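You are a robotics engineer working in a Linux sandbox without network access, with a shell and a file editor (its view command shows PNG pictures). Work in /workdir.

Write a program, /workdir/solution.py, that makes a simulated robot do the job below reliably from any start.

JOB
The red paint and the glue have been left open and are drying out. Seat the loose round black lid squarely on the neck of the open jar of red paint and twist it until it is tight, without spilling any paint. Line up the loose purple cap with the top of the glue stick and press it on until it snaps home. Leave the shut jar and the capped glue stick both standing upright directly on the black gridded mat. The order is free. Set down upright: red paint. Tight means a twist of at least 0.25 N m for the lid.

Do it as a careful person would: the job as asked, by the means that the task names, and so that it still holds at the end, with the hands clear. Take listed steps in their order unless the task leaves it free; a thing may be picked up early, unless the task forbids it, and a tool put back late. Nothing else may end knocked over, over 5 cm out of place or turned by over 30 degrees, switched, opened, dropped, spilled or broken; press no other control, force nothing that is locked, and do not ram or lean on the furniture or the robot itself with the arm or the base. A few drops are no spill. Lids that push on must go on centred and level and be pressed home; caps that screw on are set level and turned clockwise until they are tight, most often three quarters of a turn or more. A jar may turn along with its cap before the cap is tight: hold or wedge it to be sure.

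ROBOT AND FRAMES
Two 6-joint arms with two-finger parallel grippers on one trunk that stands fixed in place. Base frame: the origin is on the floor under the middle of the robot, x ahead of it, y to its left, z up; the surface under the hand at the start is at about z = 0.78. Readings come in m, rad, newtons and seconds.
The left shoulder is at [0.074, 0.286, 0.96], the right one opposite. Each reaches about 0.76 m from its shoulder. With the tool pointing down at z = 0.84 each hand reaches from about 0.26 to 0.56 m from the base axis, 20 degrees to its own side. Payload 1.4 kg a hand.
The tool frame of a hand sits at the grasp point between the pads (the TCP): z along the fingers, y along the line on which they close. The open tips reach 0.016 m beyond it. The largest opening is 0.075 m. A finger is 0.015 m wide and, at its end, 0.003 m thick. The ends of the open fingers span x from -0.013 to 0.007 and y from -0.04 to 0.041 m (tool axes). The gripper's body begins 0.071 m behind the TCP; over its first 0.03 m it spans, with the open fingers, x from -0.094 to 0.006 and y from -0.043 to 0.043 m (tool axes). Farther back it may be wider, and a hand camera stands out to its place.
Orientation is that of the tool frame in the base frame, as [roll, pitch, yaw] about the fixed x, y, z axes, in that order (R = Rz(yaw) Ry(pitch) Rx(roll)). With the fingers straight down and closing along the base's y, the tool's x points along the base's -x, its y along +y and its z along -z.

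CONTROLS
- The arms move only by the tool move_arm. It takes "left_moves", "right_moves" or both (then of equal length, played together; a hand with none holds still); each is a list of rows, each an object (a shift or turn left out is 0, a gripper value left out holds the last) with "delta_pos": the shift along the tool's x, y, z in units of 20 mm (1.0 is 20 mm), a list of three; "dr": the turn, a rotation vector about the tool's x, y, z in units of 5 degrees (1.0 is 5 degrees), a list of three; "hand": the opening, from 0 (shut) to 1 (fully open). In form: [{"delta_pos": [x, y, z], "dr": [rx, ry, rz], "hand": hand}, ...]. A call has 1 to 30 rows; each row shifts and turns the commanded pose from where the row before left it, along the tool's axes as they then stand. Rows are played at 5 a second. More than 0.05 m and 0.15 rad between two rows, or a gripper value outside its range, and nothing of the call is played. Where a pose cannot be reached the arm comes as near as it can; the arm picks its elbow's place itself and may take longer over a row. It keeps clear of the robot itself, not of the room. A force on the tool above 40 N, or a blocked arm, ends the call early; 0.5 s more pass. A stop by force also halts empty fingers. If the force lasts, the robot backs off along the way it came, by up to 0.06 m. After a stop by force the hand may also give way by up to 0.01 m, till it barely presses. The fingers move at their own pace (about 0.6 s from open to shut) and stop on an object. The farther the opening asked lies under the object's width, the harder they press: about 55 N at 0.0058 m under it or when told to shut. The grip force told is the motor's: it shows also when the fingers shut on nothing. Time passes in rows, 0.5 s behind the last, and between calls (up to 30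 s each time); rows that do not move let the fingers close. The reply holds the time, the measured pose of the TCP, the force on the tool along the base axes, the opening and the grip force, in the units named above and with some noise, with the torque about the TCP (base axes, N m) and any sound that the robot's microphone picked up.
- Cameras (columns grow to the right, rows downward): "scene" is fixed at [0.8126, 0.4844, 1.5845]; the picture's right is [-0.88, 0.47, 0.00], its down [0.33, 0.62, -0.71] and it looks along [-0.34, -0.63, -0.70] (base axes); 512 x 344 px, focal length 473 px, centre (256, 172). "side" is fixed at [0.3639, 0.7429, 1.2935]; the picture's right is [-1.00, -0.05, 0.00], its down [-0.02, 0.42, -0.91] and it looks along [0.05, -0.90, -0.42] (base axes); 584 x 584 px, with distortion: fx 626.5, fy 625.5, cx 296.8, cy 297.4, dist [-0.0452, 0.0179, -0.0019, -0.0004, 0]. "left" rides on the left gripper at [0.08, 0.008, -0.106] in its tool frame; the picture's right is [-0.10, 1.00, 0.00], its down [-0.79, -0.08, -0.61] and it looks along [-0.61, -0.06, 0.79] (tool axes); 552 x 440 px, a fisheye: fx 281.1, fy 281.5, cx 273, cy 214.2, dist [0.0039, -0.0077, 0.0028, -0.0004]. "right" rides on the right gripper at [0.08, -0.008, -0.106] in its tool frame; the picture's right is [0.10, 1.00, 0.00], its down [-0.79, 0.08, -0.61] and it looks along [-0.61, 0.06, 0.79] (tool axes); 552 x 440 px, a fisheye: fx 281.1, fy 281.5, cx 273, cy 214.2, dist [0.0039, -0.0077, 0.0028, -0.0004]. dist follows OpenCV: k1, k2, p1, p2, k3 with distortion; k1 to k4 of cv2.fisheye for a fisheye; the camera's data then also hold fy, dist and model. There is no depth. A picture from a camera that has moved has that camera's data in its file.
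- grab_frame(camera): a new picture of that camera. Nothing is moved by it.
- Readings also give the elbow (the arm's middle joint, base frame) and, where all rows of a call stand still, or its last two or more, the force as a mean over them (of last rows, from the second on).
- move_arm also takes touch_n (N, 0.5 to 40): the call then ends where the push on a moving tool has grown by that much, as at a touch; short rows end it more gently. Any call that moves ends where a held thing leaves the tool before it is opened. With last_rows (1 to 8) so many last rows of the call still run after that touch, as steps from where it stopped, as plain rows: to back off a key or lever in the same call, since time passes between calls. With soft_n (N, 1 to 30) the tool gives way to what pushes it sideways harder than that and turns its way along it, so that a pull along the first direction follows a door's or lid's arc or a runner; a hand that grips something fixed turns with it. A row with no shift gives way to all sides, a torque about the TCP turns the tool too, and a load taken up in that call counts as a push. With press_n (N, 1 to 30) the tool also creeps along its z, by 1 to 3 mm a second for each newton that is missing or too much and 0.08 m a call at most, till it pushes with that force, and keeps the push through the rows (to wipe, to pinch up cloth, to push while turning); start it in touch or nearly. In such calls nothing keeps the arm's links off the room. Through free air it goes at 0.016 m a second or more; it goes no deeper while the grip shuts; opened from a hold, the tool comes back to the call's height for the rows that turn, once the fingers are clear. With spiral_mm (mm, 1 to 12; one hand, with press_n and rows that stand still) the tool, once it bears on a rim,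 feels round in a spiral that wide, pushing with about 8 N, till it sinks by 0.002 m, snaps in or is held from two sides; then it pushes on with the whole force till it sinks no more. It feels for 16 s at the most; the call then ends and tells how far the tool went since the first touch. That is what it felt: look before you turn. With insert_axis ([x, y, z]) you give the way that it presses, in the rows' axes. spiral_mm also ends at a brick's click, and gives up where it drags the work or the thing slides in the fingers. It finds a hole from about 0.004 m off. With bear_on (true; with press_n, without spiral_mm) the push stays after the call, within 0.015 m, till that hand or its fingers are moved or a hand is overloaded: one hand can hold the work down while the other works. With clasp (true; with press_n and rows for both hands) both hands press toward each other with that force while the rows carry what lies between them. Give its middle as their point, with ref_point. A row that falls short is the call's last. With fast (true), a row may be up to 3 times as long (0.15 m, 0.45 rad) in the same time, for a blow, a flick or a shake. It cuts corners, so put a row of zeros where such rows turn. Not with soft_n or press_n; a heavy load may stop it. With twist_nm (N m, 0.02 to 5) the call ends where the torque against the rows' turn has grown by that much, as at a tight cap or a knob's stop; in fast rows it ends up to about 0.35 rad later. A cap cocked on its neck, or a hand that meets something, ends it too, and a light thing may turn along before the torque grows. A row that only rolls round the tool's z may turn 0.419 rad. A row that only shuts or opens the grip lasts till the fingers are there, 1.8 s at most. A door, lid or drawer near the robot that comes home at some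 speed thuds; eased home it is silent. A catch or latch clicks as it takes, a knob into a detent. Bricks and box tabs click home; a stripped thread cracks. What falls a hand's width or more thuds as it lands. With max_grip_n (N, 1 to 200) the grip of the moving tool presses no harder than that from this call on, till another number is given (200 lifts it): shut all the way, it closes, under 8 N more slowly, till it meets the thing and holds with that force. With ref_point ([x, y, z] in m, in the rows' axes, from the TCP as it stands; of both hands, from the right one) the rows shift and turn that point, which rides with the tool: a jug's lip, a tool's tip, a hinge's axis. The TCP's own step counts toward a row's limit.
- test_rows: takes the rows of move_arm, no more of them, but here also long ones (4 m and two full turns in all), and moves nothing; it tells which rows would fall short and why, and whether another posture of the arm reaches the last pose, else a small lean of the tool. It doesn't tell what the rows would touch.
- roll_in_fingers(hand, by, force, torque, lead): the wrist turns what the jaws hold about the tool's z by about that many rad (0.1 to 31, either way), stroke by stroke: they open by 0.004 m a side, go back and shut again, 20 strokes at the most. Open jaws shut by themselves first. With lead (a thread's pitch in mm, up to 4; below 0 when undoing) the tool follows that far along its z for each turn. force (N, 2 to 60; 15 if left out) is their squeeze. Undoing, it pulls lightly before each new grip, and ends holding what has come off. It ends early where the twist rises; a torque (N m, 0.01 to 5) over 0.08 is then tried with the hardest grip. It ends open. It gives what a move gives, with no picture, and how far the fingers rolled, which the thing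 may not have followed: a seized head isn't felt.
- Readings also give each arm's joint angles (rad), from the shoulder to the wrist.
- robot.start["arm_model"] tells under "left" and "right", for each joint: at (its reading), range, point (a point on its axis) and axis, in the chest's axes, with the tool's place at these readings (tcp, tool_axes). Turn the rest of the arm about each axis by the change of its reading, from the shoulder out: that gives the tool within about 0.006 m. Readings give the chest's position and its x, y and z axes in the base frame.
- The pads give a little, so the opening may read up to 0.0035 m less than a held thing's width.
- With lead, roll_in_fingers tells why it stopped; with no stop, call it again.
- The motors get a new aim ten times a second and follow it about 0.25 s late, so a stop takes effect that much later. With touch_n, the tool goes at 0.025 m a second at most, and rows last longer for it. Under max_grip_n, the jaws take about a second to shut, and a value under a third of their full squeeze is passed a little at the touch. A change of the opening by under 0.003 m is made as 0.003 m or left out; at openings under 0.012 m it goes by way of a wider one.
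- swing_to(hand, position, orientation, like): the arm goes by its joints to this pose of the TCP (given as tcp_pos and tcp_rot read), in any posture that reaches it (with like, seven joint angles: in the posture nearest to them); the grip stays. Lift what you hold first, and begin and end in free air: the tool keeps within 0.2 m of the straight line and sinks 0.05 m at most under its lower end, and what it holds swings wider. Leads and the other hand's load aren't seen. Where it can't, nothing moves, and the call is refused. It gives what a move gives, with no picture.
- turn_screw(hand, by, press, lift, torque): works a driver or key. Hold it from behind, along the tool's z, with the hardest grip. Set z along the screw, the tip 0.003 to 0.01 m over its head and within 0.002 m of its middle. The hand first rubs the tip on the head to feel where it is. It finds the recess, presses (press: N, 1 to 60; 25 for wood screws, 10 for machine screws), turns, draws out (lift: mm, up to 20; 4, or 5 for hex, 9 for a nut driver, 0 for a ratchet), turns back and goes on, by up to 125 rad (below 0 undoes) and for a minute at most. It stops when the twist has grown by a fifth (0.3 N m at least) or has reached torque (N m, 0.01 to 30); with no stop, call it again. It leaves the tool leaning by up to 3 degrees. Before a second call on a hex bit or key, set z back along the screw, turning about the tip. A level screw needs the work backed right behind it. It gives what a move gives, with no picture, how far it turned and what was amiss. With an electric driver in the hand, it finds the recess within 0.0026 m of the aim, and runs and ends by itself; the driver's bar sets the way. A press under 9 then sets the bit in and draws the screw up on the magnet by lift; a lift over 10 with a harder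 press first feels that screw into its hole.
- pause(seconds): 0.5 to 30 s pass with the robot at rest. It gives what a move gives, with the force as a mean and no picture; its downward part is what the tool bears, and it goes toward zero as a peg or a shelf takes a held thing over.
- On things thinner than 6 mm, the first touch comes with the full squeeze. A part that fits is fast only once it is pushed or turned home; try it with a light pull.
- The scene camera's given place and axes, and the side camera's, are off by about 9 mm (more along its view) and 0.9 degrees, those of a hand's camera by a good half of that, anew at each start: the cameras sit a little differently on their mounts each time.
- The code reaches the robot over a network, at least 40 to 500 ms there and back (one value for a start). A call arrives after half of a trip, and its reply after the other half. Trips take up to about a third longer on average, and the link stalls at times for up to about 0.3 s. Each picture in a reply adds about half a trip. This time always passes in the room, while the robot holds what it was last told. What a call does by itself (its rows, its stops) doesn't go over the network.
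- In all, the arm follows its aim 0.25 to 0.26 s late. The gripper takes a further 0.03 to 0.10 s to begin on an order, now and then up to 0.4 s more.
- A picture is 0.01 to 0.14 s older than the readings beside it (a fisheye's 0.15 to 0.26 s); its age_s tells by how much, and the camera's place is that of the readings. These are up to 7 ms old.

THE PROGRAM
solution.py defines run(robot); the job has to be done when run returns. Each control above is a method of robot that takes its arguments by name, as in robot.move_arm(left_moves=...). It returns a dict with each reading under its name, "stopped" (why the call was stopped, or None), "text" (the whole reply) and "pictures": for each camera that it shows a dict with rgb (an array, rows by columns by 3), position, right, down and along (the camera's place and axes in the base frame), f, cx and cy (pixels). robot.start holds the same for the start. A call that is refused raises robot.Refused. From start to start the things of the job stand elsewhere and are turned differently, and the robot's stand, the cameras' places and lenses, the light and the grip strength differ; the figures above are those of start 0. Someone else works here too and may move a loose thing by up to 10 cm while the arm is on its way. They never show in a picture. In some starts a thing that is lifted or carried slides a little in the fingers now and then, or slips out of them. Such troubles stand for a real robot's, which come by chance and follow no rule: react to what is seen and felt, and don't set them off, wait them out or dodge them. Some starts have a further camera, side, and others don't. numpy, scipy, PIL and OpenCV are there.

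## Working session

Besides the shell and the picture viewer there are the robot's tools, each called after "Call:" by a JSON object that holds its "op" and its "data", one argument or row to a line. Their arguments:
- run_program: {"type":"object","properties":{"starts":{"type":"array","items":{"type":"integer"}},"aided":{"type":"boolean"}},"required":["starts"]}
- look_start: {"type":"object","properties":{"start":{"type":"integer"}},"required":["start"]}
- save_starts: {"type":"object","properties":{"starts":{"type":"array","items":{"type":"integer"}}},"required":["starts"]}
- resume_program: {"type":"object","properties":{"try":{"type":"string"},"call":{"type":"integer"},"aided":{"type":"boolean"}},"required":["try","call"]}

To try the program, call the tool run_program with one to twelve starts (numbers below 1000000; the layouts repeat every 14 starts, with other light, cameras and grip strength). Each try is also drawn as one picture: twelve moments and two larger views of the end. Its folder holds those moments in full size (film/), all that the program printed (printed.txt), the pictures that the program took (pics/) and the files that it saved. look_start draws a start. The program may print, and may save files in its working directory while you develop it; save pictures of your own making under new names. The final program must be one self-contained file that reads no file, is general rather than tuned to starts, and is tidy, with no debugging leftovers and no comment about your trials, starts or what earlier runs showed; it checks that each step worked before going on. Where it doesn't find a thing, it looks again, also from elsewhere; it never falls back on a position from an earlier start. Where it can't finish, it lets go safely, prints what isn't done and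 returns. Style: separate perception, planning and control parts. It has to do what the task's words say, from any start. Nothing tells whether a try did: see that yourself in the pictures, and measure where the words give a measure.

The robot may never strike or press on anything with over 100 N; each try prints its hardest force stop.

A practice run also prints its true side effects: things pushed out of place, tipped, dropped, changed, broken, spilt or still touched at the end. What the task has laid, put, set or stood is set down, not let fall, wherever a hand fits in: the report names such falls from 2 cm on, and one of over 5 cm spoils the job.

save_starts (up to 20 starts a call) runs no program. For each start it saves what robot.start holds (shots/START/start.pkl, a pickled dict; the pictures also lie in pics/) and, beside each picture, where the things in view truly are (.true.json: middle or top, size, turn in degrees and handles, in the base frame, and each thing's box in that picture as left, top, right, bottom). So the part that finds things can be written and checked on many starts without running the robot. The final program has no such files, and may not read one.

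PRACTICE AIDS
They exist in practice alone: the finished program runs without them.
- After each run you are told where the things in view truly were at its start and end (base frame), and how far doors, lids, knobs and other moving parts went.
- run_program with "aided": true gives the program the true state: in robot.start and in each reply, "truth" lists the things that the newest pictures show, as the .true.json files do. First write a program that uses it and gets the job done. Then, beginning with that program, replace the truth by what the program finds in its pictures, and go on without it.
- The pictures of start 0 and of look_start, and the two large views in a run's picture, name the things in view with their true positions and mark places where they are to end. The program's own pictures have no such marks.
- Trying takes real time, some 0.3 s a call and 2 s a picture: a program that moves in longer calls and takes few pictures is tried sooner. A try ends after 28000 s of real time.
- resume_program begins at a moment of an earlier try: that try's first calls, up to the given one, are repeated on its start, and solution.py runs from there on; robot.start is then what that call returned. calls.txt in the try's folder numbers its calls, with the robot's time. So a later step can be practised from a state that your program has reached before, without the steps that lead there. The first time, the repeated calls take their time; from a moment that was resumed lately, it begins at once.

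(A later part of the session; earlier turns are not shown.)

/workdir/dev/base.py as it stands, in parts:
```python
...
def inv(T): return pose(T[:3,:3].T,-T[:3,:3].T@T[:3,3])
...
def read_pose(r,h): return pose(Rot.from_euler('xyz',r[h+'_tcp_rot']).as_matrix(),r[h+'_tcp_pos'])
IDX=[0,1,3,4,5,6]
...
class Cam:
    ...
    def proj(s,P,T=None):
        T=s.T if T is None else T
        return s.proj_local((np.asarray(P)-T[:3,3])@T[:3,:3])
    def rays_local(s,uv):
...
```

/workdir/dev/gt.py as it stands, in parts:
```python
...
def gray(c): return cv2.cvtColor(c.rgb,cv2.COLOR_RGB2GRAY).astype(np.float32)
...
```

View /workdir/pics/z.png

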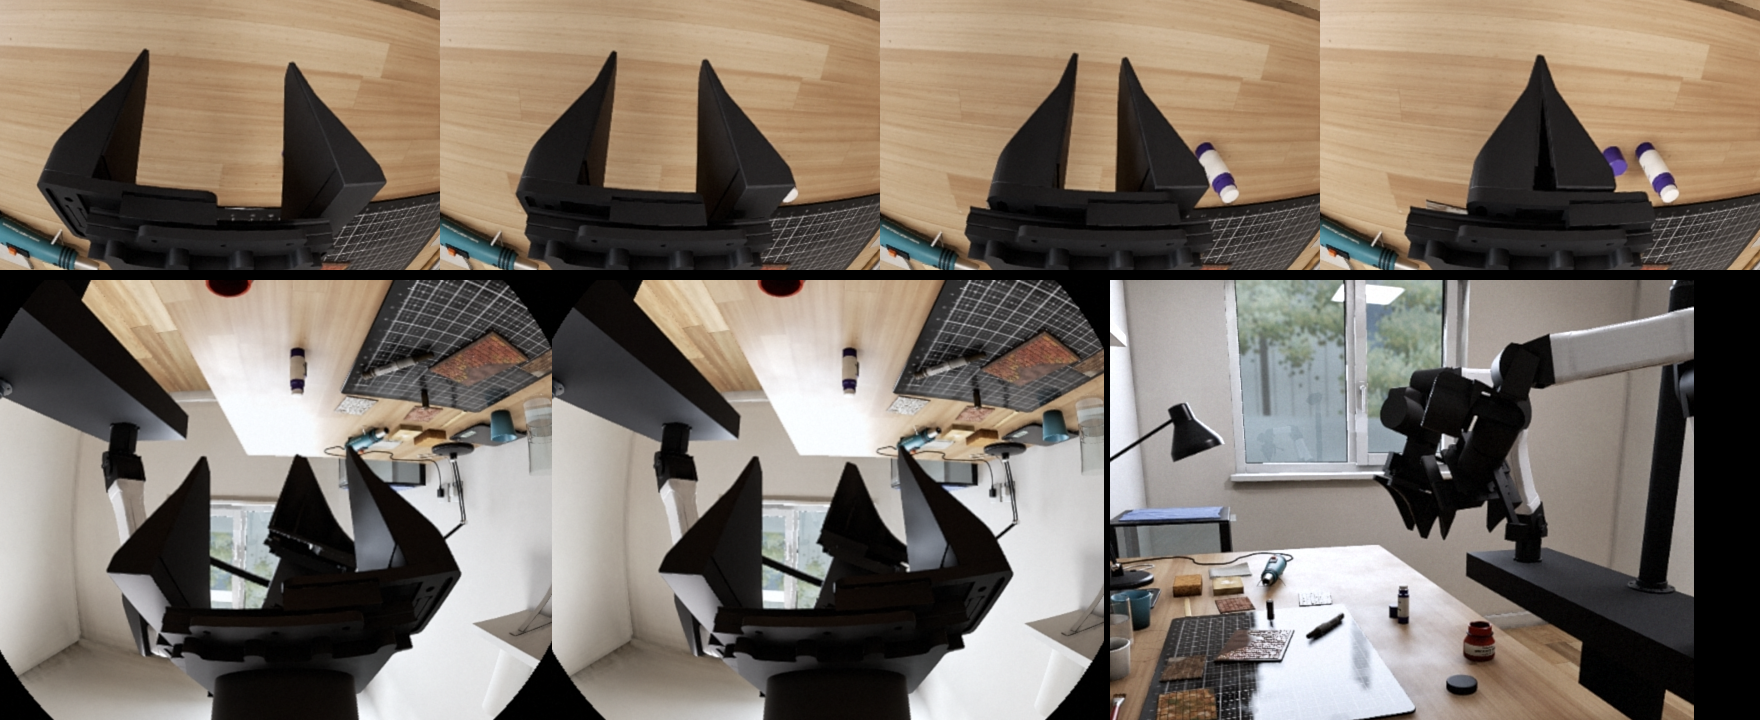

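```bash
cd /workdir/dev; cat > a8.py <<'E'
from base import *
st,log=pickle.load(open('../runs/004_start2/log.pkl','rb'))
F=[e for e in log if 'pic' in e and e['tag']=='fing']
def cr(im,x,y,w,h,k,gam=.55): return (255*(cv2.resize(im[y:y+h,x:x+w],None,fx=k,fy=k,interpolation=cv2.INTER_CUBIC)/255.)**gam).astype(np.uint8)
im=F[0]['pic']['rgb'];o=[e['pic']['rgb'] for e in log if 'pic' in e and e['tag']=='other']
top=np.hstack([cr(im,170,170,60,60,7),cr(im,330,180,60,60,7),cr(F[3]['pic']['rgb'],250,175,60,60,7),cr(o[1],255,170,105,105,4)])
print([e['r'][e['h']+'_finger_gap'] for e in F],[e['r'][e['h']+'_grasp_force'] for e in F])
P=[e for e in log if 'pic' in e and e['tag'] not in('fing','other','')]
print([(e['h'],e['tag']) for e in P])
t=[cr(e['pic']['rgb'],170,70,210,180,1,1) for e in P][:16]
while len(t)<16:t.append(t[0]*0)
cv2.imwrite('../pics/z.png',np.vstack([top,np.hstack(t[:8]),np.hstack(t[8:])])[...,::-1])
E
python3 a8.py
```

```text
[0.075, 0.0449, 0.023, 0.0, 0.075, 0.075, 0.0449, 0.023, 0.0, 0.0749] [0.0, 0.1, 0.1, 44.6, 0.0, 0.0, 0.1, 0.1, 44.1, 0.1]
[('right', 'brick red paint jar'), ('right', 'brick red paint jar'), ('right', 'brick red paint jar'), ('right', 'glue stick'), ('right', 'glue stick'), ('right', 'glue stick'), ('right', 'glue stick cap'), ('right', 'glue stick cap'), ('right', 'glue stick cap'), ('left', 'brick red paint jar'), ('left', 'brick red paint jar'), ('left', 'brick red paint jar'), ('left', 'lid'), ('left', 'lid'), ('left', 'lid')]
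```

View /workdir/pics/z.png

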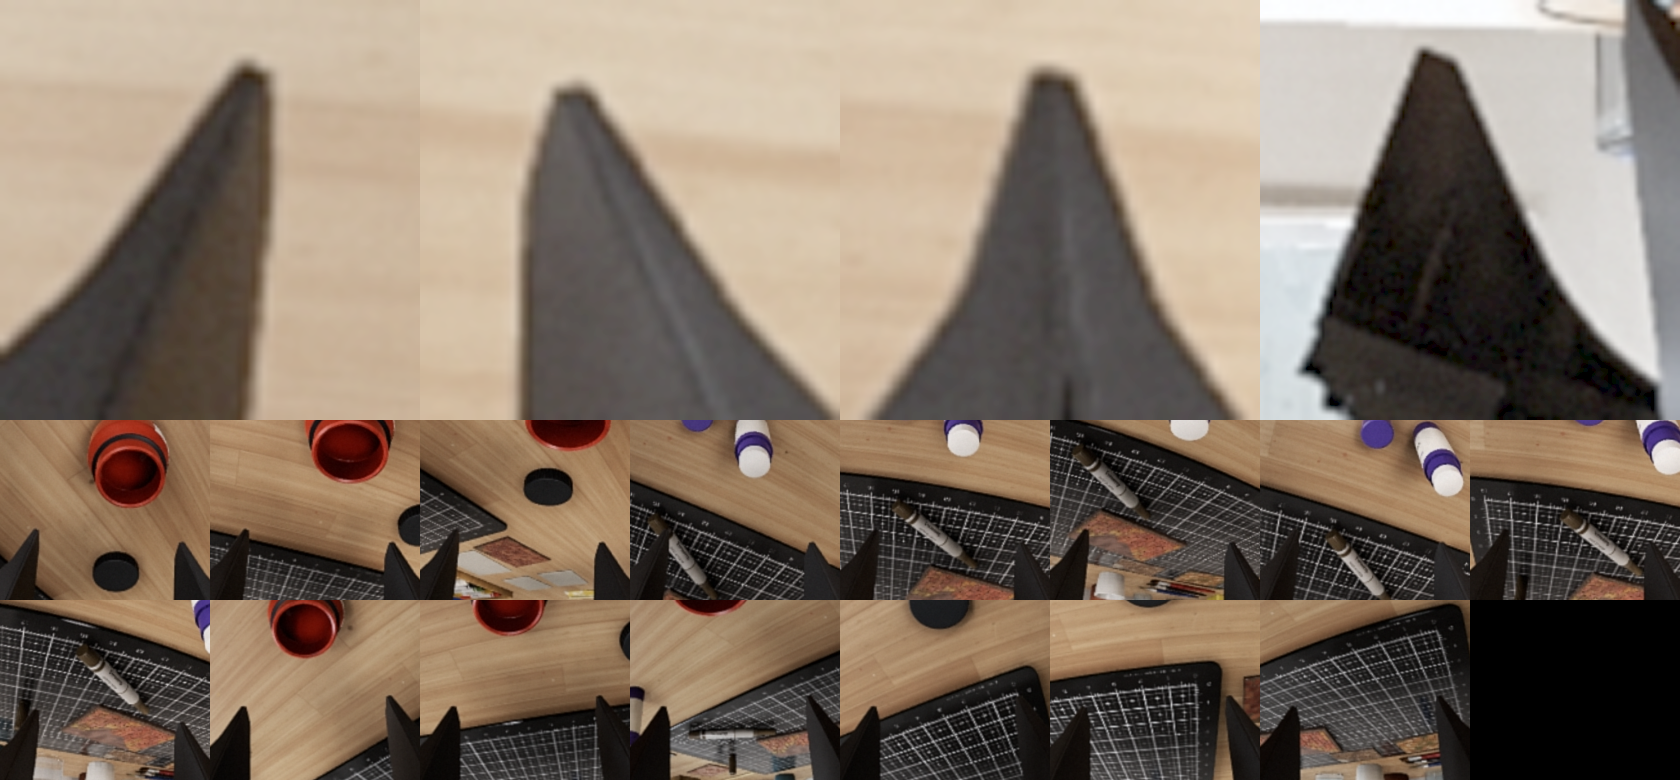

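```bash
cd /workdir/dev; cat > a9.py <<'E'
from gt import *
np.set_printoptions(precision=1,suppress=True,linewidth=200)
def outline(c,M,side,gap):
    """sub-pixel silhouette of a finger's end"""
    g=gray(c);tip=c.proj([0,side*(gap/2+.001),.016],M)
    x0,y0=int(tip[0])-45,int(tip[1])-45
    w=cv2.resize(g[y0:y0+100,x0:x0+90],None,fx=4,fy=4,interpolation=cv2.INTER_CUBIC)
    bg=np.percentile(w[:160],60);fg=np.percentile(w[300:],15)
    m=(w<(bg+fg)/2).astype(np.uint8)
    n,lab,stt,_=cv2.connectedComponentsWithStats(m)
    k=1+np.argmax(stt[1:,4]);m=lab==k
    ys,xs=np.nonzero(m);top=ys.min()
    wd=lambda d:m[min(top+d,399)].sum()/4
    ok=top>8 and wd(8)<9 and wd(40)<20 and wd(80)<32
    ap=np.array([xs[ys<=top+5].mean(),top-.5])
    return (ap+.5)/4-.5+[x0,y0],ok
def tri(c,M,a,b,gap):
    ra,rb=(c.rays_local(np.array([a,b]))@M[:3,:3].T)
    A=np.c_[-ra,rb];s=np.linalg.lstsq(A,[0,gap+.002,0],rcond=None)[0]
    return M[:3,3]+(ra*s[0]+rb*s[1])/2,(A@s-[0,gap+.002,0])
if __name__=='__main__':
  out={'left':[],'right':[]}
  for s in range(20):
    st=pickle.load(open(f'../shots/{s}/start.pkl','rb'))
    for h in out:
        c=Cam(st['pictures'][h]);M=inv(read_pose(st,h))@c.T
        (a,oa),(b,ob)=outline(c,M,-1,.075),outline(c,M,1,.075)
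        if oa and ob:
            p,r=tri(c,M,a,b,.075);out[h].append(p*1e3);print(s,h,p*1e3,r*1e3)
  for h in out: print(h,np.mean(out[h],0),np.std(out[h],0),len(out[h]))
  print(M)
  st,log=pickle.load(open('../runs/004_start2/log.pkl','rb'))
  for h in out:
    F=[e for e in log if 'pic' in e and e['tag']=='fing' and e['h']==h];A=[];B=[]
    for e in F[:3]+F[4:]:
        c=Cam(e['pic']);M=inv(read_pose(e['r'],h))@c.T;g=e['r'][h+'_finger_gap']
        (a,oa),(b,ob)=outline(c,M,-1,g),outline(c,M,1,g)
        print(h,g,a,b,oa,ob,tri(c,M,a,b,g)[0]*1e3)
E
python3 a9.py
```

```text
0 right [11.9  6.8  6.9] [ 0. -0.  0.]
2 left [12.5  3.3 22.1] [-0.7 -0.  -0.4]
2 right [ 5.4  2.3 15.2] [-0.5 -0.  -0.3]
3 right [15.1 -3.2  9.4] [ 0.2 -0.   0.1]
5 left [ 5.   1.9 26.4] [ 0.6 -0.   0.3]
5 right [ 9.2 -3.2 15.5] [-1.  -0.  -0.6]
6 left [ 5.1  0.2 18.5] [ 0.3 -0.   0.2]
6 right [10.1 -2.5 17.3] [-0.2 -0.  -0.1]
8 left [ 7.5 -1.6 13.1] [ 0.4 -0.   0.3]
8 right [ 6.6  5.9 14.7] [-0.4 -0.  -0.2]
9 left [12.3 -0.6  6.2] [ 0.1 -0.   0. ]
9 right [ 1.2  0.1 13.5] [ 0. -0.  0.]
12 left [ 9.5  2.6 13.4] [-0.4 -0.  -0.2]
12 right [12.5  2.9 10.3] [-0.3 -0.  -0.2]
14 right [ 8.5 -3.   4.9] [-0.8 -0.  -0.5]
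15 left [11.7 -1.   3. ] [ 0.2 -0.   0.1]
16 left [10.7 -2.5  8.4] [ 0.4 -0.   0.2]
16 right [12.5 -3.4  4.9] [-0.2 -0.  -0.1]
17 right [5.9 1.9 7.4] [ 0.7 -0.   0.4]
18 left [8.4 2.6 2.6] [ 0.1 -0.   0. ]
19 left [10.3 -0.5  8. ] [-0.4 -0.  -0.3]
19 right [6.4 3.1 8.5] [-0.5 -0.  -0.3]
left [ 9.3  0.4 12.2] [2.6 1.9 7.7] 10
right [ 8.8  0.6 10.7] [3.7 3.5 4.2] 12
[[ 0.1 -0.8 -0.6  0.1]
 [ 1.   0.1  0.1 -0. ]
 [ 0.  -0.6  0.8 -0.1]
 [ 0.   0.   0.   1. ]]
left 0.075 [203.  175.8] [349.4 164.8] True True [12.7  3.4 22.2]
left 0.0449 [229.7 173. ] [321.4 166.2] True True [13.6  3.4 20.4]
left 0.023 [250.1 171.2] [300.4 167.5] True True [15.3  3.5 17.4]
left 0.0749 [203.  175.8] [349.2 164.8] True True [12.7  3.3 22.2]
right 0.075 [204.9 178.2] [351.5 191.5] True True [ 6.   2.6 15.4]
right 0.0449 [233.5 180.5] [325. 189.] True True [ 6.8  2.5 14.1]
right 0.023 [254.6 182.5] [304.9 186.8] True True [ 8.3  2.3 11.3]
right 0.075 [205.  178.5] [351.5 191.5] True True [ 5.7  2.6 15.9]
```

```bash
cd /workdir/dev; cat > per.py <<'E'
# ---------------------------------------------------------------- geometry
import numpy as np, cv2
from scipy.ndimage import map_coordinates
from scipy.spatial.transform import Rotation

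UP = np.array([0.0, 0.0, 1.0])
TABLE_Z = 0.78
MAT_Z = TABLE_Z + 0.006
MAT_HALF = np.array([0.178, 0.254])
GRID_PITCH = 0.0254
TIP = np.array([0.0055, 0.0017, 0.016])   # fingertip's corner nearest the camera; y from the pad outward


def rot(v):
    return cv2.Rodrigues(np.asarray(v, float))[0]


def rotvec(R):
    return Rotation.from_matrix(R).as_rotvec()


def pose(R, p):
    T = np.eye(4)
    T[:3, :3], T[:3, 3] = R, p
    return T


def inv(T):
    return pose(T[:3, :3].T, -T[:3, :3].T @ T[:3, 3])


def apply(T, points):
    return np.asarray(points) @ T[:3, :3].T + T[:3, 3]


def nudged(T, x):
    """T shifted by x[:3] and turned about its own origin by x[3:], both along the outer axes."""
    return pose(rot(x[3:]) @ T[:3, :3], T[:3, 3] + x[:3])


def unit(v):
    return v / (np.linalg.norm(v, axis=-1, keepdims=True) + 1e-12)


def orthonormal(R):
    U, _, V = np.linalg.svd(R)
    return U @ V


def sigmoid(x):
    return 0.5 + 0.5 * np.tanh(0.5 * x)


def sample(image, uv, smooth=False):
    """Image values at sub-pixel places uv[..., 2]."""
    flat = uv.reshape(-1, 2).astype(np.float32)
    count = len(flat)
    flat = np.concatenate([flat, np.zeros((-count % 256 + 256, 2), np.float32)]).reshape(-1, 256, 2)
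    out = cv2.remap(image, flat, None, cv2.INTER_CUBIC if smooth else cv2.INTER_LINEAR,
                    borderMode=cv2.BORDER_REPLICATE)
    return out.reshape((-1,) + image.shape[2:])[:count].reshape(uv.shape[:-1] + image.shape[2:])


def jacobian(function, size, step=1e-5):
    base = function(np.zeros(size))
    return base, np.stack([(function(d) - base) / step for d in np.eye(size) * step], -1)


RED, PURPLE, WHITE, BLACK, OTHER = range(5)


class Picture:
    """One picture with its lens and its pose T (camera to base)."""

    def __init__(self, data):
        self.rgb = data["rgb"].astype(np.float32)
        self.gray = cv2.cvtColor(self.rgb, cv2.COLOR_RGB2GRAY)
        self.focal = np.array([data["f"], data.get("fy", data["f"])])
        self.centre = np.array([data["cx"], data["cy"]])
        self.fisheye = data.get("model") == "fisheye"
        self.dist = np.array(data.get("dist", np.zeros(5)), float)
        self.T = pose(orthonormal(np.array([data["right"], data["down"], data["along"]]).T), data["position"])
        self.clear = np.zeros(self.gray.shape, np.float32)
        self.clear[3:-3, 3:-3] = 1
        if self.fisheye:
            v, u = np.indices(self.gray.shape)
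            self.clear[np.hypot(u - self.centre[0], v - self.centre[1]) > 0.53 * self.gray.shape[1]] = 0
        self._colours = None

    def pixels(self, local):
        x, y, z = local[..., 0], local[..., 1], local[..., 2]
        k = self.dist
        if self.fisheye:
            r = np.hypot(x, y) + 1e-12
            t = np.arctan2(r, z)
            s = t * t
            gain = t * (1 + s * (k[0] + s * (k[1] + s * (k[2] + s * k[3])))) / r
            return np.stack([x * gain, y * gain], -1) * self.focal + self.centre
        z = np.maximum(z, 1e-3)
        x, y = np.clip(x / z, -1.2, 1.2), np.clip(y / z, -1.2, 1.2)
        s = x * x + y * y
        gain = 1 + s * (k[0] + s * (k[1] + s * k[4]))
        return np.stack([x * gain + 2 * k[2] * x * y + k[3] * (s + 2 * x * x),
                         y * gain + k[2] * (s + 2 * y * y) + 2 * k[3] * x * y], -1) * self.focal + self.centre

    def project(self, points, T=None):
        T = self.T if T is None else T
        return self.pixels((np.asarray(points) - T[:3, 3]) @ T[:3, :3])

    def rays(self, uv):
        """Unit rays in the camera's axes."""
        m = (np.asarray(uv, float) - self.centre) / self.focal
        k = self.dist
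        if self.fisheye:
            d = np.linalg.norm(m, axis=-1, keepdims=True) + 1e-12
            t = d
            for _ in range(4):
                s = t * t
                t = d / (1 + s * (k[0] + s * (k[1] + s * (k[2] + s * k[3]))))
            return np.concatenate([m * np.sin(t) / d, np.cos(t)], -1)
        ray = np.concatenate([m, np.ones(m.shape[:-1] + (1,))], -1)
        for _ in range(5):
            ray[..., :2] += m - (self.pixels(ray) - self.centre) / self.focal
        return unit(ray)

    def on_plane(self, uv, z):
        """Where pixels meet the level plane at z; far away for those that miss it."""
        d = self.rays(uv) @ self.T[:3, :3].T
        return self.T[:3, 3] + d * ((z - self.T[2, 3]) / np.minimum(d[..., 2], -1e-3))[..., None]

    def hide(self, uv, margin):
        """Mark the convex hull of these pixels as not to be trusted."""
        hull = cv2.convexHull(np.round(np.clip(uv, -2000, 2000)).astype(np.int32))
        cv2.fillConvexPoly(self.clear, hull, 0)
        cv2.polylines(self.clear, [hull], True, 0, 2 * margin)

    @property
    def colours(self):
        """Per pixel, how much it looks red, purple, white and black, judged against the wood around."""
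        if self._colours is None:
            uv = np.stack(np.meshgrid(np.arange(0, self.gray.shape[1], 3), np.arange(0, self.gray.shape[0], 3)), -1)
            p = self.on_plane(uv, TABLE_Z)
            rgb = self.rgb[::3, ::3]
            wood = ((np.abs(p[..., 0] - 0.45) < 0.2) & (np.abs(p[..., 1]) < 0.45) & (self.clear[::3, ::3] > 0)
                    & (rgb[..., 0] > 1.2 * rgb[..., 2]) & (rgb[..., 0] < 1.6 * rgb[..., 1]) & (rgb[..., 0] > 90))
            tone = np.median(rgb[wood], 0) if wood.sum() > 50 else np.array([200.0, 158.0, 120.0])
            balance = (np.array([0.78, 0.62, 0.47]) / tone).astype(np.float32)
            r, g, b = cv2.split(cv2.GaussianBlur(self.rgb, (0, 0), 0.6) * balance + np.float32(0.04))
            red = sigmoid((np.log(r / g) - 0.68) / 0.07) * sigmoid((np.log(r / b) - 0.6) / 0.1)
            purple = sigmoid((np.log(b / g) - 0.25) / 0.06) * sigmoid((np.log(r / g) + 0.05) / 0.05)
            plain = (1 - red) * (1 - purple)
            white = plain * sigmoid((np.log(b / r) + 0.3) / 0.04) * sigmoid((g - 0.42) / 0.04)
            black = plain * sigmoid((0.42 - r) / 0.035)
            self._colours = cv2.merge([red, purple, white, black]).astype(np.float32)
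        return self._colours


def hide_gripper(picture, mount, gap, margin):
    """Mask out the hand in its own camera's picture; mount is the camera's pose in the tool frame."""
    def hide(corners):
        c = np.array(corners, float)
        edges = c[:, None, None] + (c[None, :, None] - c[:, None, None]) * np.linspace(0, 1, 5)[:, None]
        picture.hide(picture.project(edges.reshape(-1, 3), mount), margin)
    for side in (-1, 1):
        y = lambda out: side * (gap / 2 + out)
        hide([(0.0055, y(0), 0.016), (0.0055, y(0.002), 0.016), (-0.002, y(0), 0.016),
              (0.006, y(0.0085), -0.016), (-0.02, y(0), -0.016)])
        hide([(0.006, y(0.0085), -0.016), (-0.02, y(0), -0.016), (0.006, y(0), -0.016),
              (0.006, y(0.018), -0.04), (0.006, y(0), -0.045), (-0.045, y(0), -0.045)])
        hide([(0.006, y(0.018), -0.04), (0.006, y(0), -0.045), (-0.045, y(0), -0.045),
              (0.008, y(0.024), -0.075), (-0.094, y(0), -0.071), (-0.094, y(0.024), -0.075)])
    hide([(x, y, z) for x in (-0.094, 0.006) for y in (-0.05, 0.05) for z in (-0.068, -0.1)])
    picture.clear[int(picture.project([0.0, 0.0, -0.08], mount)[1]):] = 0


def find_fingertip(picture, guess):
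    """The pixel of a dark fingertip against a bright ground, or None."""
    x0, y0 = int(guess[0]) - 45, int(guess[1]) - 45
    zoom = cv2.resize(picture.gray[y0:y0 + 100, x0:x0 + 90], None, fx=4, fy=4, interpolation=cv2.INTER_CUBIC)
    ground, finger = np.percentile(zoom[:160], 60), np.percentile(zoom[300:], 15)
    count, labels, stats, _ = cv2.connectedComponentsWithStats((zoom < (ground + finger) / 2).astype(np.uint8))
    if count < 2 or ground < finger + 50:
        return None
    blob = labels == 1 + np.argmax(stats[1:, cv2.CC_STAT_AREA])
    rows, cols = np.nonzero(blob)
    top = rows.min()
    if not 8 < top < 310 or any(blob[top + 4 * d].sum() > 4 * w for d, w in ((2, 9), (10, 20), (20, 32))):
        return None
    return (np.array([cols[rows <= top + 5].mean(), top - 0.5]) + 0.5) / 4 - 0.5 + (x0, y0)


def mount_from_fingertips(picture, mount, gap):
    """The camera's pose in the tool frame that puts both fingertips where they show, or None."""
    tips = np.array([[TIP[0], side * (gap / 2 + TIP[1]), TIP[2]] for side in (-1, 1)])
    seen = [find_fingertip(picture, uv) for uv in picture.project(tips, mount)]
    if any(uv is None for uv in seen):
        return None
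    weight = np.diag(1 / np.array([0.005] * 3 + [0.006] * 3) ** 2)
    x = np.zeros(6)
    for _ in range(4):
        e, J = jacobian(lambda d: (picture.project(tips, nudged(mount, x + d)) - seen).ravel() / 0.25, 6)
        x -= np.linalg.solve(J.T @ J + weight, J.T @ e + weight @ x)
    return nudged(mount, x) if x @ weight @ x < 36 else None


class Shape:
    """A round thing: its outline as (radius, height) in mm from foot to top, and the colour up to each next corner."""

    def __init__(self, name, outline):
        self.name = name
        self.r, self.z = np.array([o[:2] for o in outline], float).T / 1000
        self.colour = np.array([o[2] for o in outline[:-1]])
        self.height, self.radius = self.z.max(), self.r.max()

    def cast(self, eye, rays):
        """Colour of, and distance to, the first surface on each ray (the thing's own frame); OTHER for a miss."""
        d = rays[:, None]
        r0, z0, dr, dz = self.r[:-1], self.z[:-1], np.diff(self.r), np.diff(self.z)
        flat = np.abs(dz) < 1e-7
        slope = dr / np.where(flat, 1, dz)
        radius0, growth = r0 + slope * (eye[2] - z0), slope * d[..., 2]
        a = d[..., 0] ** 2 + d[..., 1] ** 2 - growth ** 2 + 1e-14
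        b = eye[0] * d[..., 0] + eye[1] * d[..., 1] - radius0 * growth
        disc = b * b - a * (eye[0] ** 2 + eye[1] ** 2 - radius0 ** 2)
        root = np.sqrt(np.maximum(disc, 0))
        level = (z0 - eye[2]) / (d[..., 2] + 1e-14)
        best = np.full(level.shape, np.inf)
        for sign in (-1, 1):
            t = np.where(flat, level, (-b + sign * root) / a)
            p = eye + d * t[..., None]
            part = np.where(flat, (np.hypot(p[..., 0], p[..., 1]) - r0) / (dr + 1e-14), (p[..., 2] - z0) / (dz + 1e-14))
            best = np.minimum(best, np.where((flat | (disc > 0)) & (t > 0) & (part >= 0) & (part <= 1), t, np.inf))
        depth = best.min(1)
        return np.where(np.isfinite(depth), self.colour[best.argmin(1)], OTHER), depth

    def edges(self, eye, spacing):
        """Points and directions along the rims and the side contours seen from eye."""
        points, along = [], []
        for r, z in zip(self.r, self.z):
            if r > 0:
                a = np.linspace(0, 2 * np.pi, max(16, int(2 * np.pi * r / spacing)), endpoint=False)
                points.append(np.c_[r * np.cos(a), r * np.sin(a), np.full(len(a), z)])
                along.append(np.c_[-np.sin(a), np.cos(a), np.zeros(len(a))])
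        for r, z, dr, dz in zip(self.r, self.z, np.diff(self.r), np.diff(self.z)):
            cosine = (r + dr / dz * (eye[2] - z)) / np.hypot(eye[0], eye[1]) if dz > 0 else 2
            if abs(cosine) < 1:
                count = max(1, int(dz / spacing))
                f = (np.arange(count) + 0.5)[:, None] / count
                for a in np.arctan2(eye[1], eye[0]) + np.arccos(cosine) * np.array([-1, 1]):
                    step = np.array([dr * np.cos(a), dr * np.sin(a), dz])
                    points.append(np.array([r * np.cos(a), r * np.sin(a), z]) + f * step)
                    along.append(np.tile(unit(step), (count, 1)))
        return np.concatenate(points), np.concatenate(along)


def cast_scene(picture, things, uv):
    """Colour, distance and index of the nearest of things [(shape, pose)] at each pixel."""
    rays = picture.rays(uv) @ picture.T[:3, :3].T
    hits = [shape.cast(apply(inv(T), picture.T[:3, 3]), rays @ T[:3, :3]) for shape, T in things]
    colours, depths = np.array([h[0] for h in hits]), np.array([h[1] for h in hits])
    first = depths.argmin(0)
    return colours[first, np.arange(len(uv))], depths.min(0), first


def match_edges(picture, shape, T, reach, others=()):
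    """Find the thing's colour edges within reach pixels of where pose T puts them.

    Returns the edge points (own frame), the pixels found, the edges' normals, and how many were looked for."""
    eye = apply(inv(T), picture.T[:3, 3])
    points, along = shape.edges(eye, 2.5 * np.linalg.norm(eye) / picture.focal[0])
    uv = picture.project(apply(T, points))
    tangent = unit(picture.project(apply(T, points + 1e-4 * along)) - uv)
    normal = np.c_[-tangent[:, 1], tangent[:, 0]]
    scene = [(shape, T)] + list(others)
    near, far = ([cast_scene(picture, scene, uv + s * d * normal) for s in (-1, 1)] for d in (0.1, 1.8))
    distance = np.linalg.norm(points - eye, axis=1)
    keep = ((near[0][0] != near[1][0]) & (near[0][0] == far[0][0]) & (near[1][0] == far[1][0])
            & (np.minimum(near[0][1], near[1][1]) > distance - 0.003)
            & (sample(picture.clear, uv) > 0.99))
    points, uv, normal = points[keep], uv[keep], normal[keep]
    sides = [near[0][0][keep], near[1][0][keep]]
    steps = np.arange(-np.ceil(reach) - 2, np.ceil(reach) + 2.1, 0.5)
    line = uv[:, None] + normal[:, None] * steps[:, None]
    rgb, colours = sample(picture.rgb, line, True), sample(picture.colours, line)
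    strength = np.linalg.norm(rgb[:, 5:-3] - rgb[:, 3:-5], axis=-1) + np.linalg.norm(rgb[:, 6:-2] - rgb[:, 2:-6], axis=-1) / 2
    index = np.arange(len(uv))
    score = np.minimum(strength, 60) + 0.1 * strength
    for mine, theirs, window in ((sides[0], sides[1], slice(0, -8)), (sides[1], sides[0], slice(8, None))):
        like = colours[index, window, np.where(mine == OTHER, theirs, mine)]
        score *= np.where((mine == OTHER)[:, None], 1 - like, like)
    score[:, 1:-1] *= (strength[:, 1:-1] >= strength[:, 2:]) & (strength[:, 1:-1] >= strength[:, :-2])
    score[:, [0, -1]] = 0
    best = np.clip((score / (1 + (steps[4:-4] / reach) ** 2)).argmax(1), 1, score.shape[1] - 2)
    a, b, c = (strength[index, best + k] for k in (-1, 0, 1))
    offset = steps[4:-4][best] + 0.25 * (a - c) / np.minimum(a - 2 * b + c, -1e-6)
    found = uv + normal * offset[:, None]
    good = (score[index, best] > 8) & (sample(picture.clear, found) > 0.99)
    return points[good], found[good], normal[good], len(uv)


def grid_lines():
    """Points on the mat's grid lines between the crossings, and the direction across each line."""
    points, across = [], []
    for f in (0.25, 0.5, 0.75):
        for i in range(-6, 7):
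            points += [(i, j + f, 0) for j in range(-9, 9)]
            across += [(1, 0, 0)] * 18
        for j in range(-9, 10):
            points += [(i + f, j, 0) for i in range(-6, 6)]
            across += [(0, 1, 0)] * 12
    return np.array(points) * GRID_PITCH, np.array(across, float)


GRID_POINTS, GRID_ACROSS = grid_lines()


def ridges(picture):
    """How much each pixel looks like a thin bright line on a dark ground."""
    fine = cv2.GaussianBlur(picture.gray, (0, 0), 0.8)
    dark = cv2.erode(fine, np.ones((7, 7))) < 120
    return (fine - cv2.GaussianBlur(picture.gray, (0, 0), 2.5)) * dark * picture.clear


def match_grid(picture, ridge, T, mat, share):
    """Find the grid lines within a share of their pitch of where camera pose T and mat pose mat put them."""
    points, across = apply(mat, GRID_POINTS), GRID_ACROSS @ mat[:3, :3].T
    uv = picture.project(points, T)
    tangent = unit(picture.project(points + 1e-3 * np.cross(UP, across), T) - uv)
    normal = np.c_[-tangent[:, 1], tangent[:, 0]]
    pitch = np.abs(((picture.project(points + 1e-3 * across, T) - uv) * normal).sum(1)) * GRID_PITCH * 1e3
    keep = (pitch > 5) & (sample(picture.clear, uv) > 0.99)
    points, uv, normal, reach = points[keep], uv[keep], normal[keep], np.maximum(pitch[keep] * share, 1.5)
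    steps = np.linspace(-1, 1, 17)
    values = sample(ridge, uv[:, None] + normal[:, None] * (steps * reach[:, None])[..., None], True)
    peak = values.argmax(1)
    good = (peak > 0) & (peak < 16) & (values.max(1) > 3)
    a, b, c = (values[good, peak[good] + k] for k in (-1, 0, 1))
    offset = (steps[peak[good]] + (a - c) / np.minimum(a - 2 * b + c, -1e-6) / 16) * reach[good]
    return points[good], uv[good] + normal[good] * offset[:, None], normal[good], len(uv)


def square_to_grid(picture, mat):
    """The camera's orientation that makes the straight edges on and near the mat run along its sides."""
    smooth = cv2.GaussianBlur(picture.gray, (0, 0), 0.7)
    gx, gy = cv2.Scharr(smooth, -1, 1, 0) / 32, cv2.Scharr(smooth, -1, 0, 1) / 32
    xx, xy, yy = (cv2.GaussianBlur(m, (0, 0), 1.5) for m in (gx * gx, gx * gy, gy * gy))
    straight = np.hypot(xx - yy, 2 * xy) > 0.8 * (xx + yy)
    v, u = np.nonzero(straight & (gx * gx + gy * gy > 6) & (cv2.erode(picture.clear, np.ones((5, 5))) > 0))
    uv = np.c_[u, v].astype(float)
    near = (np.abs(apply(inv(mat), picture.on_plane(uv, MAT_Z))[:, :2]) < MAT_HALF + 0.04).all(1)
    angle = 0.5 * np.arctan2(2 * xy, xx - yy)[v, u][near]
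    uv = uv[near]
    planes = unit(np.cross(picture.rays(uv), picture.rays(uv + 0.5 * np.c_[-np.sin(angle), np.cos(angle)])))
    R, axes = picture.T[:3, :3], mat[:3, :2].T
    for scale in (0.12, 0.1, 0.07, 0.05, 0.04, 0.03, 0.03, 0.02, 0.02):
        n = planes @ R.T
        axis = axes[np.abs(n @ axes.T).argmin(1)]
        e, J = (n * axis).sum(1), np.cross(n, axis)
        w = 1 / (1 + (e / scale) ** 2) ** 2
        R = rot(-np.linalg.solve((J.T * w) @ J + np.eye(3), (J.T * w) @ e)) @ R
    return R


def slide_onto_grid(picture, ridge, T, mat, span):
    """The shift of camera pose T, up to span each way, that lays the mat's lines and rim best on the picture."""
    run = np.linspace(-0.9, 0.9, 24)[:, None]
    outward = np.repeat([[-1.0, 0, 0], [0, -1, 0], [0, 1, 0]], 24, 0)
    rim = np.concatenate([[-1, 0] + run * [0, 1], [-0.5, -1] + run * [0.5, 0], [-0.5, 1] + run * [0.5, 0]]) * MAT_HALF
    rim = np.c_[rim, np.full(len(rim), -0.004)]
    lines, outer, inner = (apply(mat, p) for p in (GRID_POINTS[len(GRID_POINTS) // 3:][:500], rim + 0.006 * outward, rim - 0.006 * outward))
    lines = lines[sample(picture.clear, picture.project(lines, T)) > 0]
    level = np.arange(-span, span + 1e-4, 0.002)
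    shifts = np.stack(np.meshgrid(level, level, np.arange(-0.8 * span, 0.8 * span + 1e-4, 0.003)), -1).reshape(-1, 1, 3)
    ridge = np.clip(ridge, -12, 12)
    out_uv, in_uv = picture.project(outer - shifts, T), picture.project(inner - shifts, T)
    step = np.clip(sample(picture.gray, out_uv) - sample(picture.gray, in_uv), 0, 80) * sample(picture.clear, in_uv) * sample(picture.clear, out_uv)
    score = sample(ridge, picture.project(lines - shifts, T)).sum(1) + 0.25 * step.sum(1)
    return pose(T[:3, :3], T[:3, 3] + shifts[score.argmax(), 0])


def lock_onto_grid(picture, ridge, T, mat):
    """Refine camera pose T on the grid. Returns the pose, its information matrix, the lines hit and their share."""
    for share in (0.3, 0.2, 0.15, 0.1, 0.1):
        points, found, normal, tried = match_grid(picture, ridge, T, mat, share)
        if len(points) < 30:
            return T, np.zeros((6, 6)), 0, 0.0
        for _ in range(3):
            e, J = jacobian(lambda x: ((picture.project(points, nudged(T, x)) - found) * normal).sum(1), 6)
            w = 1 / (1 + (e / (5 * share)) ** 2) ** 2
            H = (J.T * w) @ J
            T = nudged(T, -np.linalg.solve(H + np.diag([1e4] * 3 + [1e3] * 3), (J.T * w) @ e))
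    hits = int((np.abs(e) < 0.5).sum())
    return T, H, hits, hits / tried
E
cat > gt2.py <<'E'
from per import *
import pickle,sys,os,time
from base import read_pose,IDX
def matof(truth):
    for t in truth:
        if t['name']=='glass craft mat': return pose(np.eye(3),np.r_[t.get('top',t.get('centre'))[:2],MAT_Z])
def getmount(st,log,h):
    Ms=[]
    for e in [dict(pic=st['pictures'][h],r=st,cam=h)]+[e for e in log if e.get('cam')==h]:
        if e['r'][h+'_finger_gap']<.07: continue
        p=Picture(e['pic']);M=inv(read_pose(e['r'],h))@p.T
        m=mount_from_fingertips(p,M,e['r'][h+'_finger_gap'])
        if m is not None: Ms.append(m)
    P=np.array([m[:3,3] for m in Ms]);k=np.linalg.norm(P-np.median(P,0),axis=1).argmin()
    print(h,'mount',len(Ms),(P-P[k]).std(0)*1e3,(P[k]-M[:3,3])*1e3)
    return Ms[k]
if __name__=='__main__':
    np.set_printoptions(precision=1,suppress=True,linewidth=200)
    for run in sys.argv[1:]:
        st,log=pickle.load(open(run+'/log.pkl','rb'));mat=matof(st['truth']);out=[]
        MM={h:getmount(st,log,h) for h in('left','right')};o=[]
        for e in log:
            if 'pic' not in e or e['cam'] not in('left','right'): continue
            h=e['cam'];p=Picture(e['pic']);hide_gripper(p,MM[h],e['r'][h+'_finger_gap'],3)
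            t0=time.time();rd=ridges(p);T=pose(square_to_grid(p,mat),p.T[:3,3]);T1=slide_onto_grid(p,rd,T,mat,.02);T,H,n,sh=lock_onto_grid(p,rd,T1,mat)
            tool=read_pose(e['r'],h);tt=T@inv(MM[h])
            o.append('%s %d %.2f %s %s'%(h[0],n,sh,(tt[:3,3]-tool[:3,3])*1e3,np.degrees(rotvec(T[:3,:3]@p.T[:3,:3].T))))
            e['T']=T;e['n']=n;e['sh']=sh;e['H']=H;e['M']=MM[h];out.append(e)
        for i in range(0,len(o),3): print(' | '.join('%-52s'%x for x in o[i:i+3]))
        print(time.time()-t0)
        pickle.dump((st,out),open('gt_'+os.path.basename(run)+'.pkl','wb'))
E
python3 gt2.py ../runs/003_start0 ../runs/003_start3 ../runs/004_start2
```

```text
left mount 3 [0.1 0.  0.1] [4.7 1.4 2.5]
right mount 4 [0.2 0.1 0.2] [-6.2 -6.5  7.1]
r 453 0.67 [-0.1  0.2  2.2] [ 0.9  1.  -4. ]         | r 453 0.71 [-0.4 -0.2  2.2] [ 0.6  1.2 -4. ]         | r 600 0.83 [-0.5 -1.6  1.3] [ 0.1  1.3 -4. ]        
r 341 0.70 [ 3.5 -2.7 -0.6] [-0.1  1.3 -4.1]         | r 494 0.63 [-0.4 -3.3 -1.1] [-0.4  1.3 -4.1]         | r 563 0.61 [-0.3  0.5 -1.1] [ 1.1  0.7 -3.4]        
r 553 0.55 [ 0.  -2.3 -2.7] [ 2.1  0.1 -2.8]         | r 464 0.54 [-0.4 -0.  -2.7] [ 2.5 -0.2 -2.2]         | r 235 0.39 [-2.9 -2.4 -0.4] [ 1.6  1.3 -3.1]        
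r 262 0.49 [ 2.9 -0.4 -1.3] [ 1.  -0.8 -3.5]         | r 58 0.18 [-22.9  -3.1  57. ] [-2.2 -4.9 -6.3]       | r 25 0.03 [18.7  6.3  9.6] [  0.  -16.9 -14.2]      
l 35 0.12 [ 16.4 -11.5 -25.3] [-14.    5.6 -13.9]    | l 92 0.20 [ 15.  -17.7   4.5] [-10.5   5.  -10.7]    | l 97 0.29 [-22.8 -35.2   8.2] [-5.8  9.  -8.1]      
l 624 0.68 [ 1.   4.4 -0.7] [ 1.1  0.3 -2. ]         | l 442 0.70 [ 3.5  4.1 -1.5] [ 1.2 -0.  -1.9]         | l 123 0.15 [ 25.9 -19.7  -8.1] [ 3.3 -3.3 -0.4]     
l 116 0.23 [  7.1   7.7 -19.5] [ 1.2 -4.3 -2.3]      | l 207 0.64 [-1.7  0.  -0.6] [ 1.7  1.5 -1.4]         | l 28 0.06 [ 2.3 -3.6 12. ] [-0.7 -9.8 -1.6]         
l 158 0.53 [-0.6  1.6  0.4] [ 1.   0.6 -2.2]         | l 52 0.12 [41.3 21.3 12.5] [-1.1 -4.9 -7.5]          | l 51 0.09 [ 0.3 19.7  5.2] [ 2.2 -9.2  0.9]         
0.1305553913116455
left mount 1 [0. 0. 0.] [-3.2  3.  -2.7]
right mount 1 [0. 0. 0.] [-8.7  2.1  4.3]
r 437 0.70 [ 0.3 -1.   1.5] [0.5 1.6 0.7]            | r 553 0.78 [ 0.2 -2.5  1.7] [0.2 1.6 0.7]            | r 465 0.75 [ 2.2 -4.7  0.7] [-0.8  1.5  0.7]        
r 463 0.69 [ 3.  -6.3 -2.1] [-1.4  1.1  0.6]         | r 694 0.76 [ 3.9 -6.3 -1.5] [-1.4  1.2  0.5]         | r 644 0.63 [-0.3 -4.3 -2.4] [-1.6  1.4  0.9]        
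r 480 0.51 [ 0.4 -5.7 -2.7] [-1.7  1.7  0.7]         | r 411 0.55 [-1.1 -2.2 -3.6] [-1.3  2.   1. ]         | r 241 0.37 [ 1.  -8.9 -6.3] [-2.   0.5  1. ]        
r 271 0.46 [ 2.5 -3.2 -1.2] [-1.8  0.9  0.7]         | r 93 0.26 [-33.9 -13.3  14.6] [-3.2 -2.6 -1.2]       | r 36 0.04 [38.1 -8.8 33. ] [ -6.4 -19.3 -11.5]      
l 389 0.55 [-0.2  1.7 -0.2] [-0.  -2.8  2.5]         | l 467 0.60 [-0.4 -0.3 -1. ] [-0.4 -2.9  2.5]         | l 421 0.70 [-2.4 -4.6 -1.2] [-1.2 -2.5  2.4]        
l 789 0.84 [-2.2 -4.5  0.4] [-1.4 -2.4  2.5]         | l 612 0.75 [-4.5 -5.1 -1.9] [-1.5 -2.1  2.6]         | l 636 0.63 [-3.8 -6.2  2.6] [-2.4 -2.7  1.9]        
l 472 0.61 [-3.7 -6.1  3. ] [-3.  -3.2  1.9]         | l 394 0.74 [-2.9 -6.1  4.1] [-2.6 -3.8  1.3]         | l 271 0.45 [-8.2 -8.2  1. ] [-3.2 -2.7  2.4]        
l 305 0.71 [-3.1 -9.8 -0.9] [-2.9 -3.6  1.8]         | l 67 0.10 [25.2 -0.6 20.1] [  0.9 -18.4   6.7]       | l 44 0.05 [ 17.6 -10.8   2.3] [ -0.9 -19.2  11. ]   
0.1770031452178955
left mount 3 [0.1 0.1 0.1] [-6.  -1.3 -7.1]
right mount 3 [0.1 0.1 0. ] [ 1.5 -2.9 -1.5]
r 0 0.00 [-50.3  87.8   8.5] [23.4  5.9 23.3]        | r 0 0.00 [-38.   85.2   3.3] [24.2  6.3 24. ]        | r 0 0.00 [-40.   87.3   3. ] [24.2  6.5 24. ]       
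r 0 0.00 [-36.2  85.4  -0.2] [24.2  6.5 24. ]        | r 0 0.00 [-52.9  85.4  14.7] [24.3  6.8 24. ]        | r 399 0.64 [ 3.1 -9.5 -4.9] [-2.9  0.4  0. ]        
r 543 0.61 [ 1.4 -7.5 -6. ] [-3.   0.5  0.1]         | r 452 0.64 [  3.1 -10.6  -8.7] [-2.8  0.4 -0.3]      | r 498 0.62 [-0.9 -4.4 -0.3] [-1.6  1.4  0.1]        
r 625 0.66 [-2.  -2.6 -2.5] [-1.6  1.4  0.1]         | r 676 0.62 [-1.1 -6.2 -5. ] [-1.5  1.5 -0.5]         | r 475 0.64 [-1.5 -2.4 -0.1] [-1.3  1.5  0.1]        
r 648 0.65 [-2.3 -1.8 -2.2] [-1.2  1.6  0.1]         | r 593 0.59 [-1.6 -4.9 -4.7] [-1.2  1.7 -0.4]         | l 0 0.00 [-51.2 -78.1 -10.6] [-22.6   4.7 -19.9]    
l 0 0.00 [-50.9 -78.5 -10.3] [-22.7   4.5 -19.9]     | l 0 0.00 [-50.8 -78.2 -10.4] [-22.6   4.5 -19.9]     | l 0 0.00 [-51.4 -78.7 -10.5] [-22.8   4.7 -20. ]    
l 0 0.00 [-53.  -79.3 -10.4] [-23.    5.2 -20.4]     | l 350 0.68 [ 0.9 10.1 -3.2] [1.1 2.6 2.7]            | l 384 0.57 [ 0.3  9.5 -4.5] [0.4 2.3 2.2]           
l 194 0.24 [ -2.1  17.6 -23.6] [-0.5 -1.3  0.8]      | l 302 0.59 [-1.7 -6.8 -0.7] [0.1 3.  2.8]            | l 571 0.60 [-1.8  4.8 -3.8] [-0.5  2.7  2.4]        
l 514 0.57 [-0.6  7.  -7.5] [-0.9  3.3  2.2]         | l 93 0.27 [14.7 10.1 38.2] [-15.9  10.9  -6.3]       | l 79 0.21 [-39.3 -11.5  18.2] [-13.4   8.9  -3.8]   
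0.07776188850402832
```

```bash
cd /workdir/dev; python3 - <<'E'
s=open('per.py').read()
a=s.index("    planes = unit(np.cross(picture.rays(uv)");b=s.index("def slide_onto_grid")
s=s[:a]+'''    rays = picture.rays(uv) @ picture.T[:3, :3].T
    planes = unit(np.cross(rays, picture.rays(uv + 0.5 * np.c_[-np.sin(angle), np.cos(angle)]) @ picture.T[:3, :3].T))

    def angles(turn):
        axes = rot(turn).T @ mat[:3, :2]
        return planes @ axes / np.sqrt(1.001 - (rays @ axes) ** 2)

    turn = np.zeros(3)
    for scale in (0.15, 0.1, 0.1, 0.07, 0.05, 0.05, 0.04, 0.04, 0.03, 0.03):
        e, J = jacobian(lambda d: angles(turn + d), 3)
        pick = np.arange(len(e)), np.abs(e).argmin(1)
        e, J = e[pick], J[pick]
        w = 1 / (1 + (e / scale) ** 2) ** 2
        turn -= np.linalg.solve((J.T * w) @ J + 0.3 * np.eye(3), (J.T * w) @ e + 0.3 * turn)
    return rot(turn) @ picture.T[:3, :3]


'''+s[b:]
open('per.py','w').write(s)
E
python3 gt2.py ../runs/003_start0 ../runs/004_start2; cat > v1.py <<'E'
from gt2 import *
st,L=pickle.load(open('gt_003_start0.pkl','rb'));mat=matof(st['truth']);o=[]
for i in(12,14,17):
    e=L[i];p=Picture(e['pic']);hide_gripper(p,e['M'],e['r'][e['cam']+'_finger_gap'],3)
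    im=p.rgb.copy();im[...,1]+=(1-p.clear)*50;im=im.clip(0,255).astype(np.uint8)
    for u in p.project(apply(mat,GRID_POINTS),e['T']): cv2.circle(im,tuple(np.round(u).astype(int)),0,(255,0,0))
    o.append(im)
cv2.imwrite('../pics/z.png',np.hstack(o)[...,::-1])
E
python3 v1.py
```

```text
left mount 3 [0.1 0.  0.1] [4.7 1.4 2.5]
right mount 4 [0.2 0.1 0.2] [-6.2 -6.5  7.1]
r 451 0.67 [-0.1  0.2  2.2] [ 0.9  1.  -4. ]         | r 454 0.71 [-0.4 -0.2  2.2] [ 0.6  1.2 -4. ]         | r 600 0.83 [-0.5 -1.6  1.3] [ 0.1  1.3 -4. ]        
r 341 0.70 [ 3.5 -2.7 -0.6] [-0.1  1.3 -4.1]         | r 494 0.63 [-0.4 -3.3 -1.1] [-0.4  1.3 -4.1]         | r 561 0.60 [-0.3  0.5 -1.1] [ 1.1  0.7 -3.4]        
r 553 0.55 [ 0.  -2.3 -2.7] [ 2.1  0.1 -2.8]         | r 462 0.54 [-0.4 -0.  -2.6] [ 2.5 -0.2 -2.2]         | r 233 0.39 [-2.9 -2.4 -0.4] [ 1.6  1.3 -3. ]        
r 263 0.50 [ 2.9 -0.4 -1.2] [ 1.  -0.8 -3.5]         | r 110 0.39 [ 12.4  16.1 -25.4] [-3.1 -3.2 -5.8]      | r 103 0.20 [-13.4  32.7  17.1] [-0.5 -5.5 -5.1]     
l 159 0.32 [ -6.1 -23.9  -1.1] [ 1.9 -0.4 -0.6]      | l 284 0.50 [ 0.7  3.3 -0.3] [ 0.6  0.6 -2. ]         | l 158 0.36 [-0.2 -7.2  5.1] [-2.   4.9 -4.5]        
l 623 0.68 [ 1.   4.4 -0.7] [ 1.1  0.3 -2. ]         | l 436 0.69 [ 3.6  4.1 -1.3] [ 1.2  0.  -1.9]         | l 292 0.38 [-1.2 -8.2 -1.9] [ 1.2  0.5 -2.2]        
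l 309 0.56 [-0.8  3.2 -0.9] [ 1.8  1.1 -1.5]         | l 205 0.64 [-1.8  0.  -0.5] [ 1.7  1.5 -1.4]         | l 57 0.15 [-22.5 -15.1  12.4] [ 3.8 -5.6 -0.4]      
l 159 0.54 [-0.6  1.6  0.4] [ 1.   0.6 -2.2]         | l 59 0.18 [-12.8 -33.   -2.4] [-2.1  4.6 -7.3]       | l 187 0.40 [ -4.  -21.1   1.4] [ 1.   0.  -2.2]     
0.11706399917602539
left mount 3 [0.1 0.1 0.1] [-6.  -1.3 -7.1]
right mount 3 [0.1 0.1 0. ] [ 1.5 -2.9 -1.5]
r 0 0.00 [ 7.5 14.5  2.5] [5.8 3.1 6.2]              | r 103 0.57 [ 2.9 -2.9  6.2] [-0.4  1.7  0.3]         | r 0 0.00 [24.  22.4 11.1] [7.2 6.2 8.4]             
r 47 0.48 [17.1 34.3  6.5] [3.  3.8 4.3]             | r 0 0.00 [ 6.6 14.6  8.2] [7.2 4.1 7.6]              | r 400 0.64 [ 3.1 -9.5 -4.9] [-2.9  0.4  0. ]        
r 543 0.61 [ 1.4 -7.5 -6. ] [-3.   0.5  0.1]         | r 451 0.64 [  3.1 -10.6  -8.7] [-2.8  0.4 -0.3]      | r 497 0.62 [-0.9 -4.4 -0.3] [-1.6  1.4  0.1]        
r 624 0.65 [-2.  -2.6 -2.5] [-1.6  1.4  0.1]         | r 672 0.62 [-1.1 -6.2 -5. ] [-1.5  1.5 -0.5]         | r 474 0.64 [-1.5 -2.4 -0.1] [-1.3  1.5  0.1]        
r 648 0.65 [-2.3 -1.8 -2.2] [-1.2  1.6  0.1]         | r 593 0.59 [-1.6 -4.9 -4.7] [-1.2  1.7 -0.4]         | l 0 0.00 [-45.5 -66.  -15.7] [-17.8   4.2 -15.3]    
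l 0 0.00 [-48.8 -72.5 -13.2] [-20.4   4.7 -17.4]     | l 0 0.00 [-48.7 -72.2 -13.3] [-20.3   4.7 -17.4]     | l 0 0.00 [-49.4 -72.2 -13.7] [-20.2   5.  -17.3]    
l 0 0.00 [-49.8 -75.8 -11.8] [-21.5   4.5 -19.2]     | l 382 0.73 [ 0.5 10.2 -2.6] [1.1 2.7 2.7]            | l 385 0.57 [ 0.3  9.5 -4.5] [0.4 2.3 2.2]           
l 527 0.57 [ 1.6 12.1 -8.1] [0.3 3.4 2.1]            | l 309 0.59 [-1.7 18.6 -0.8] [0.  3.  2.8]            | l 571 0.60 [-1.8  4.8 -3.8] [-0.5  2.7  2.4]        
l 515 0.58 [-0.6  7.  -7.5] [-0.9  3.3  2.2]         | l 124 0.22 [16.1 -0.1 -5.1] [-9.3  8.9 -4.4]         | l 118 0.20 [15.8  0.7 -2.7] [-9.2  9.1 -4.2]        
0.09512996673583984
```

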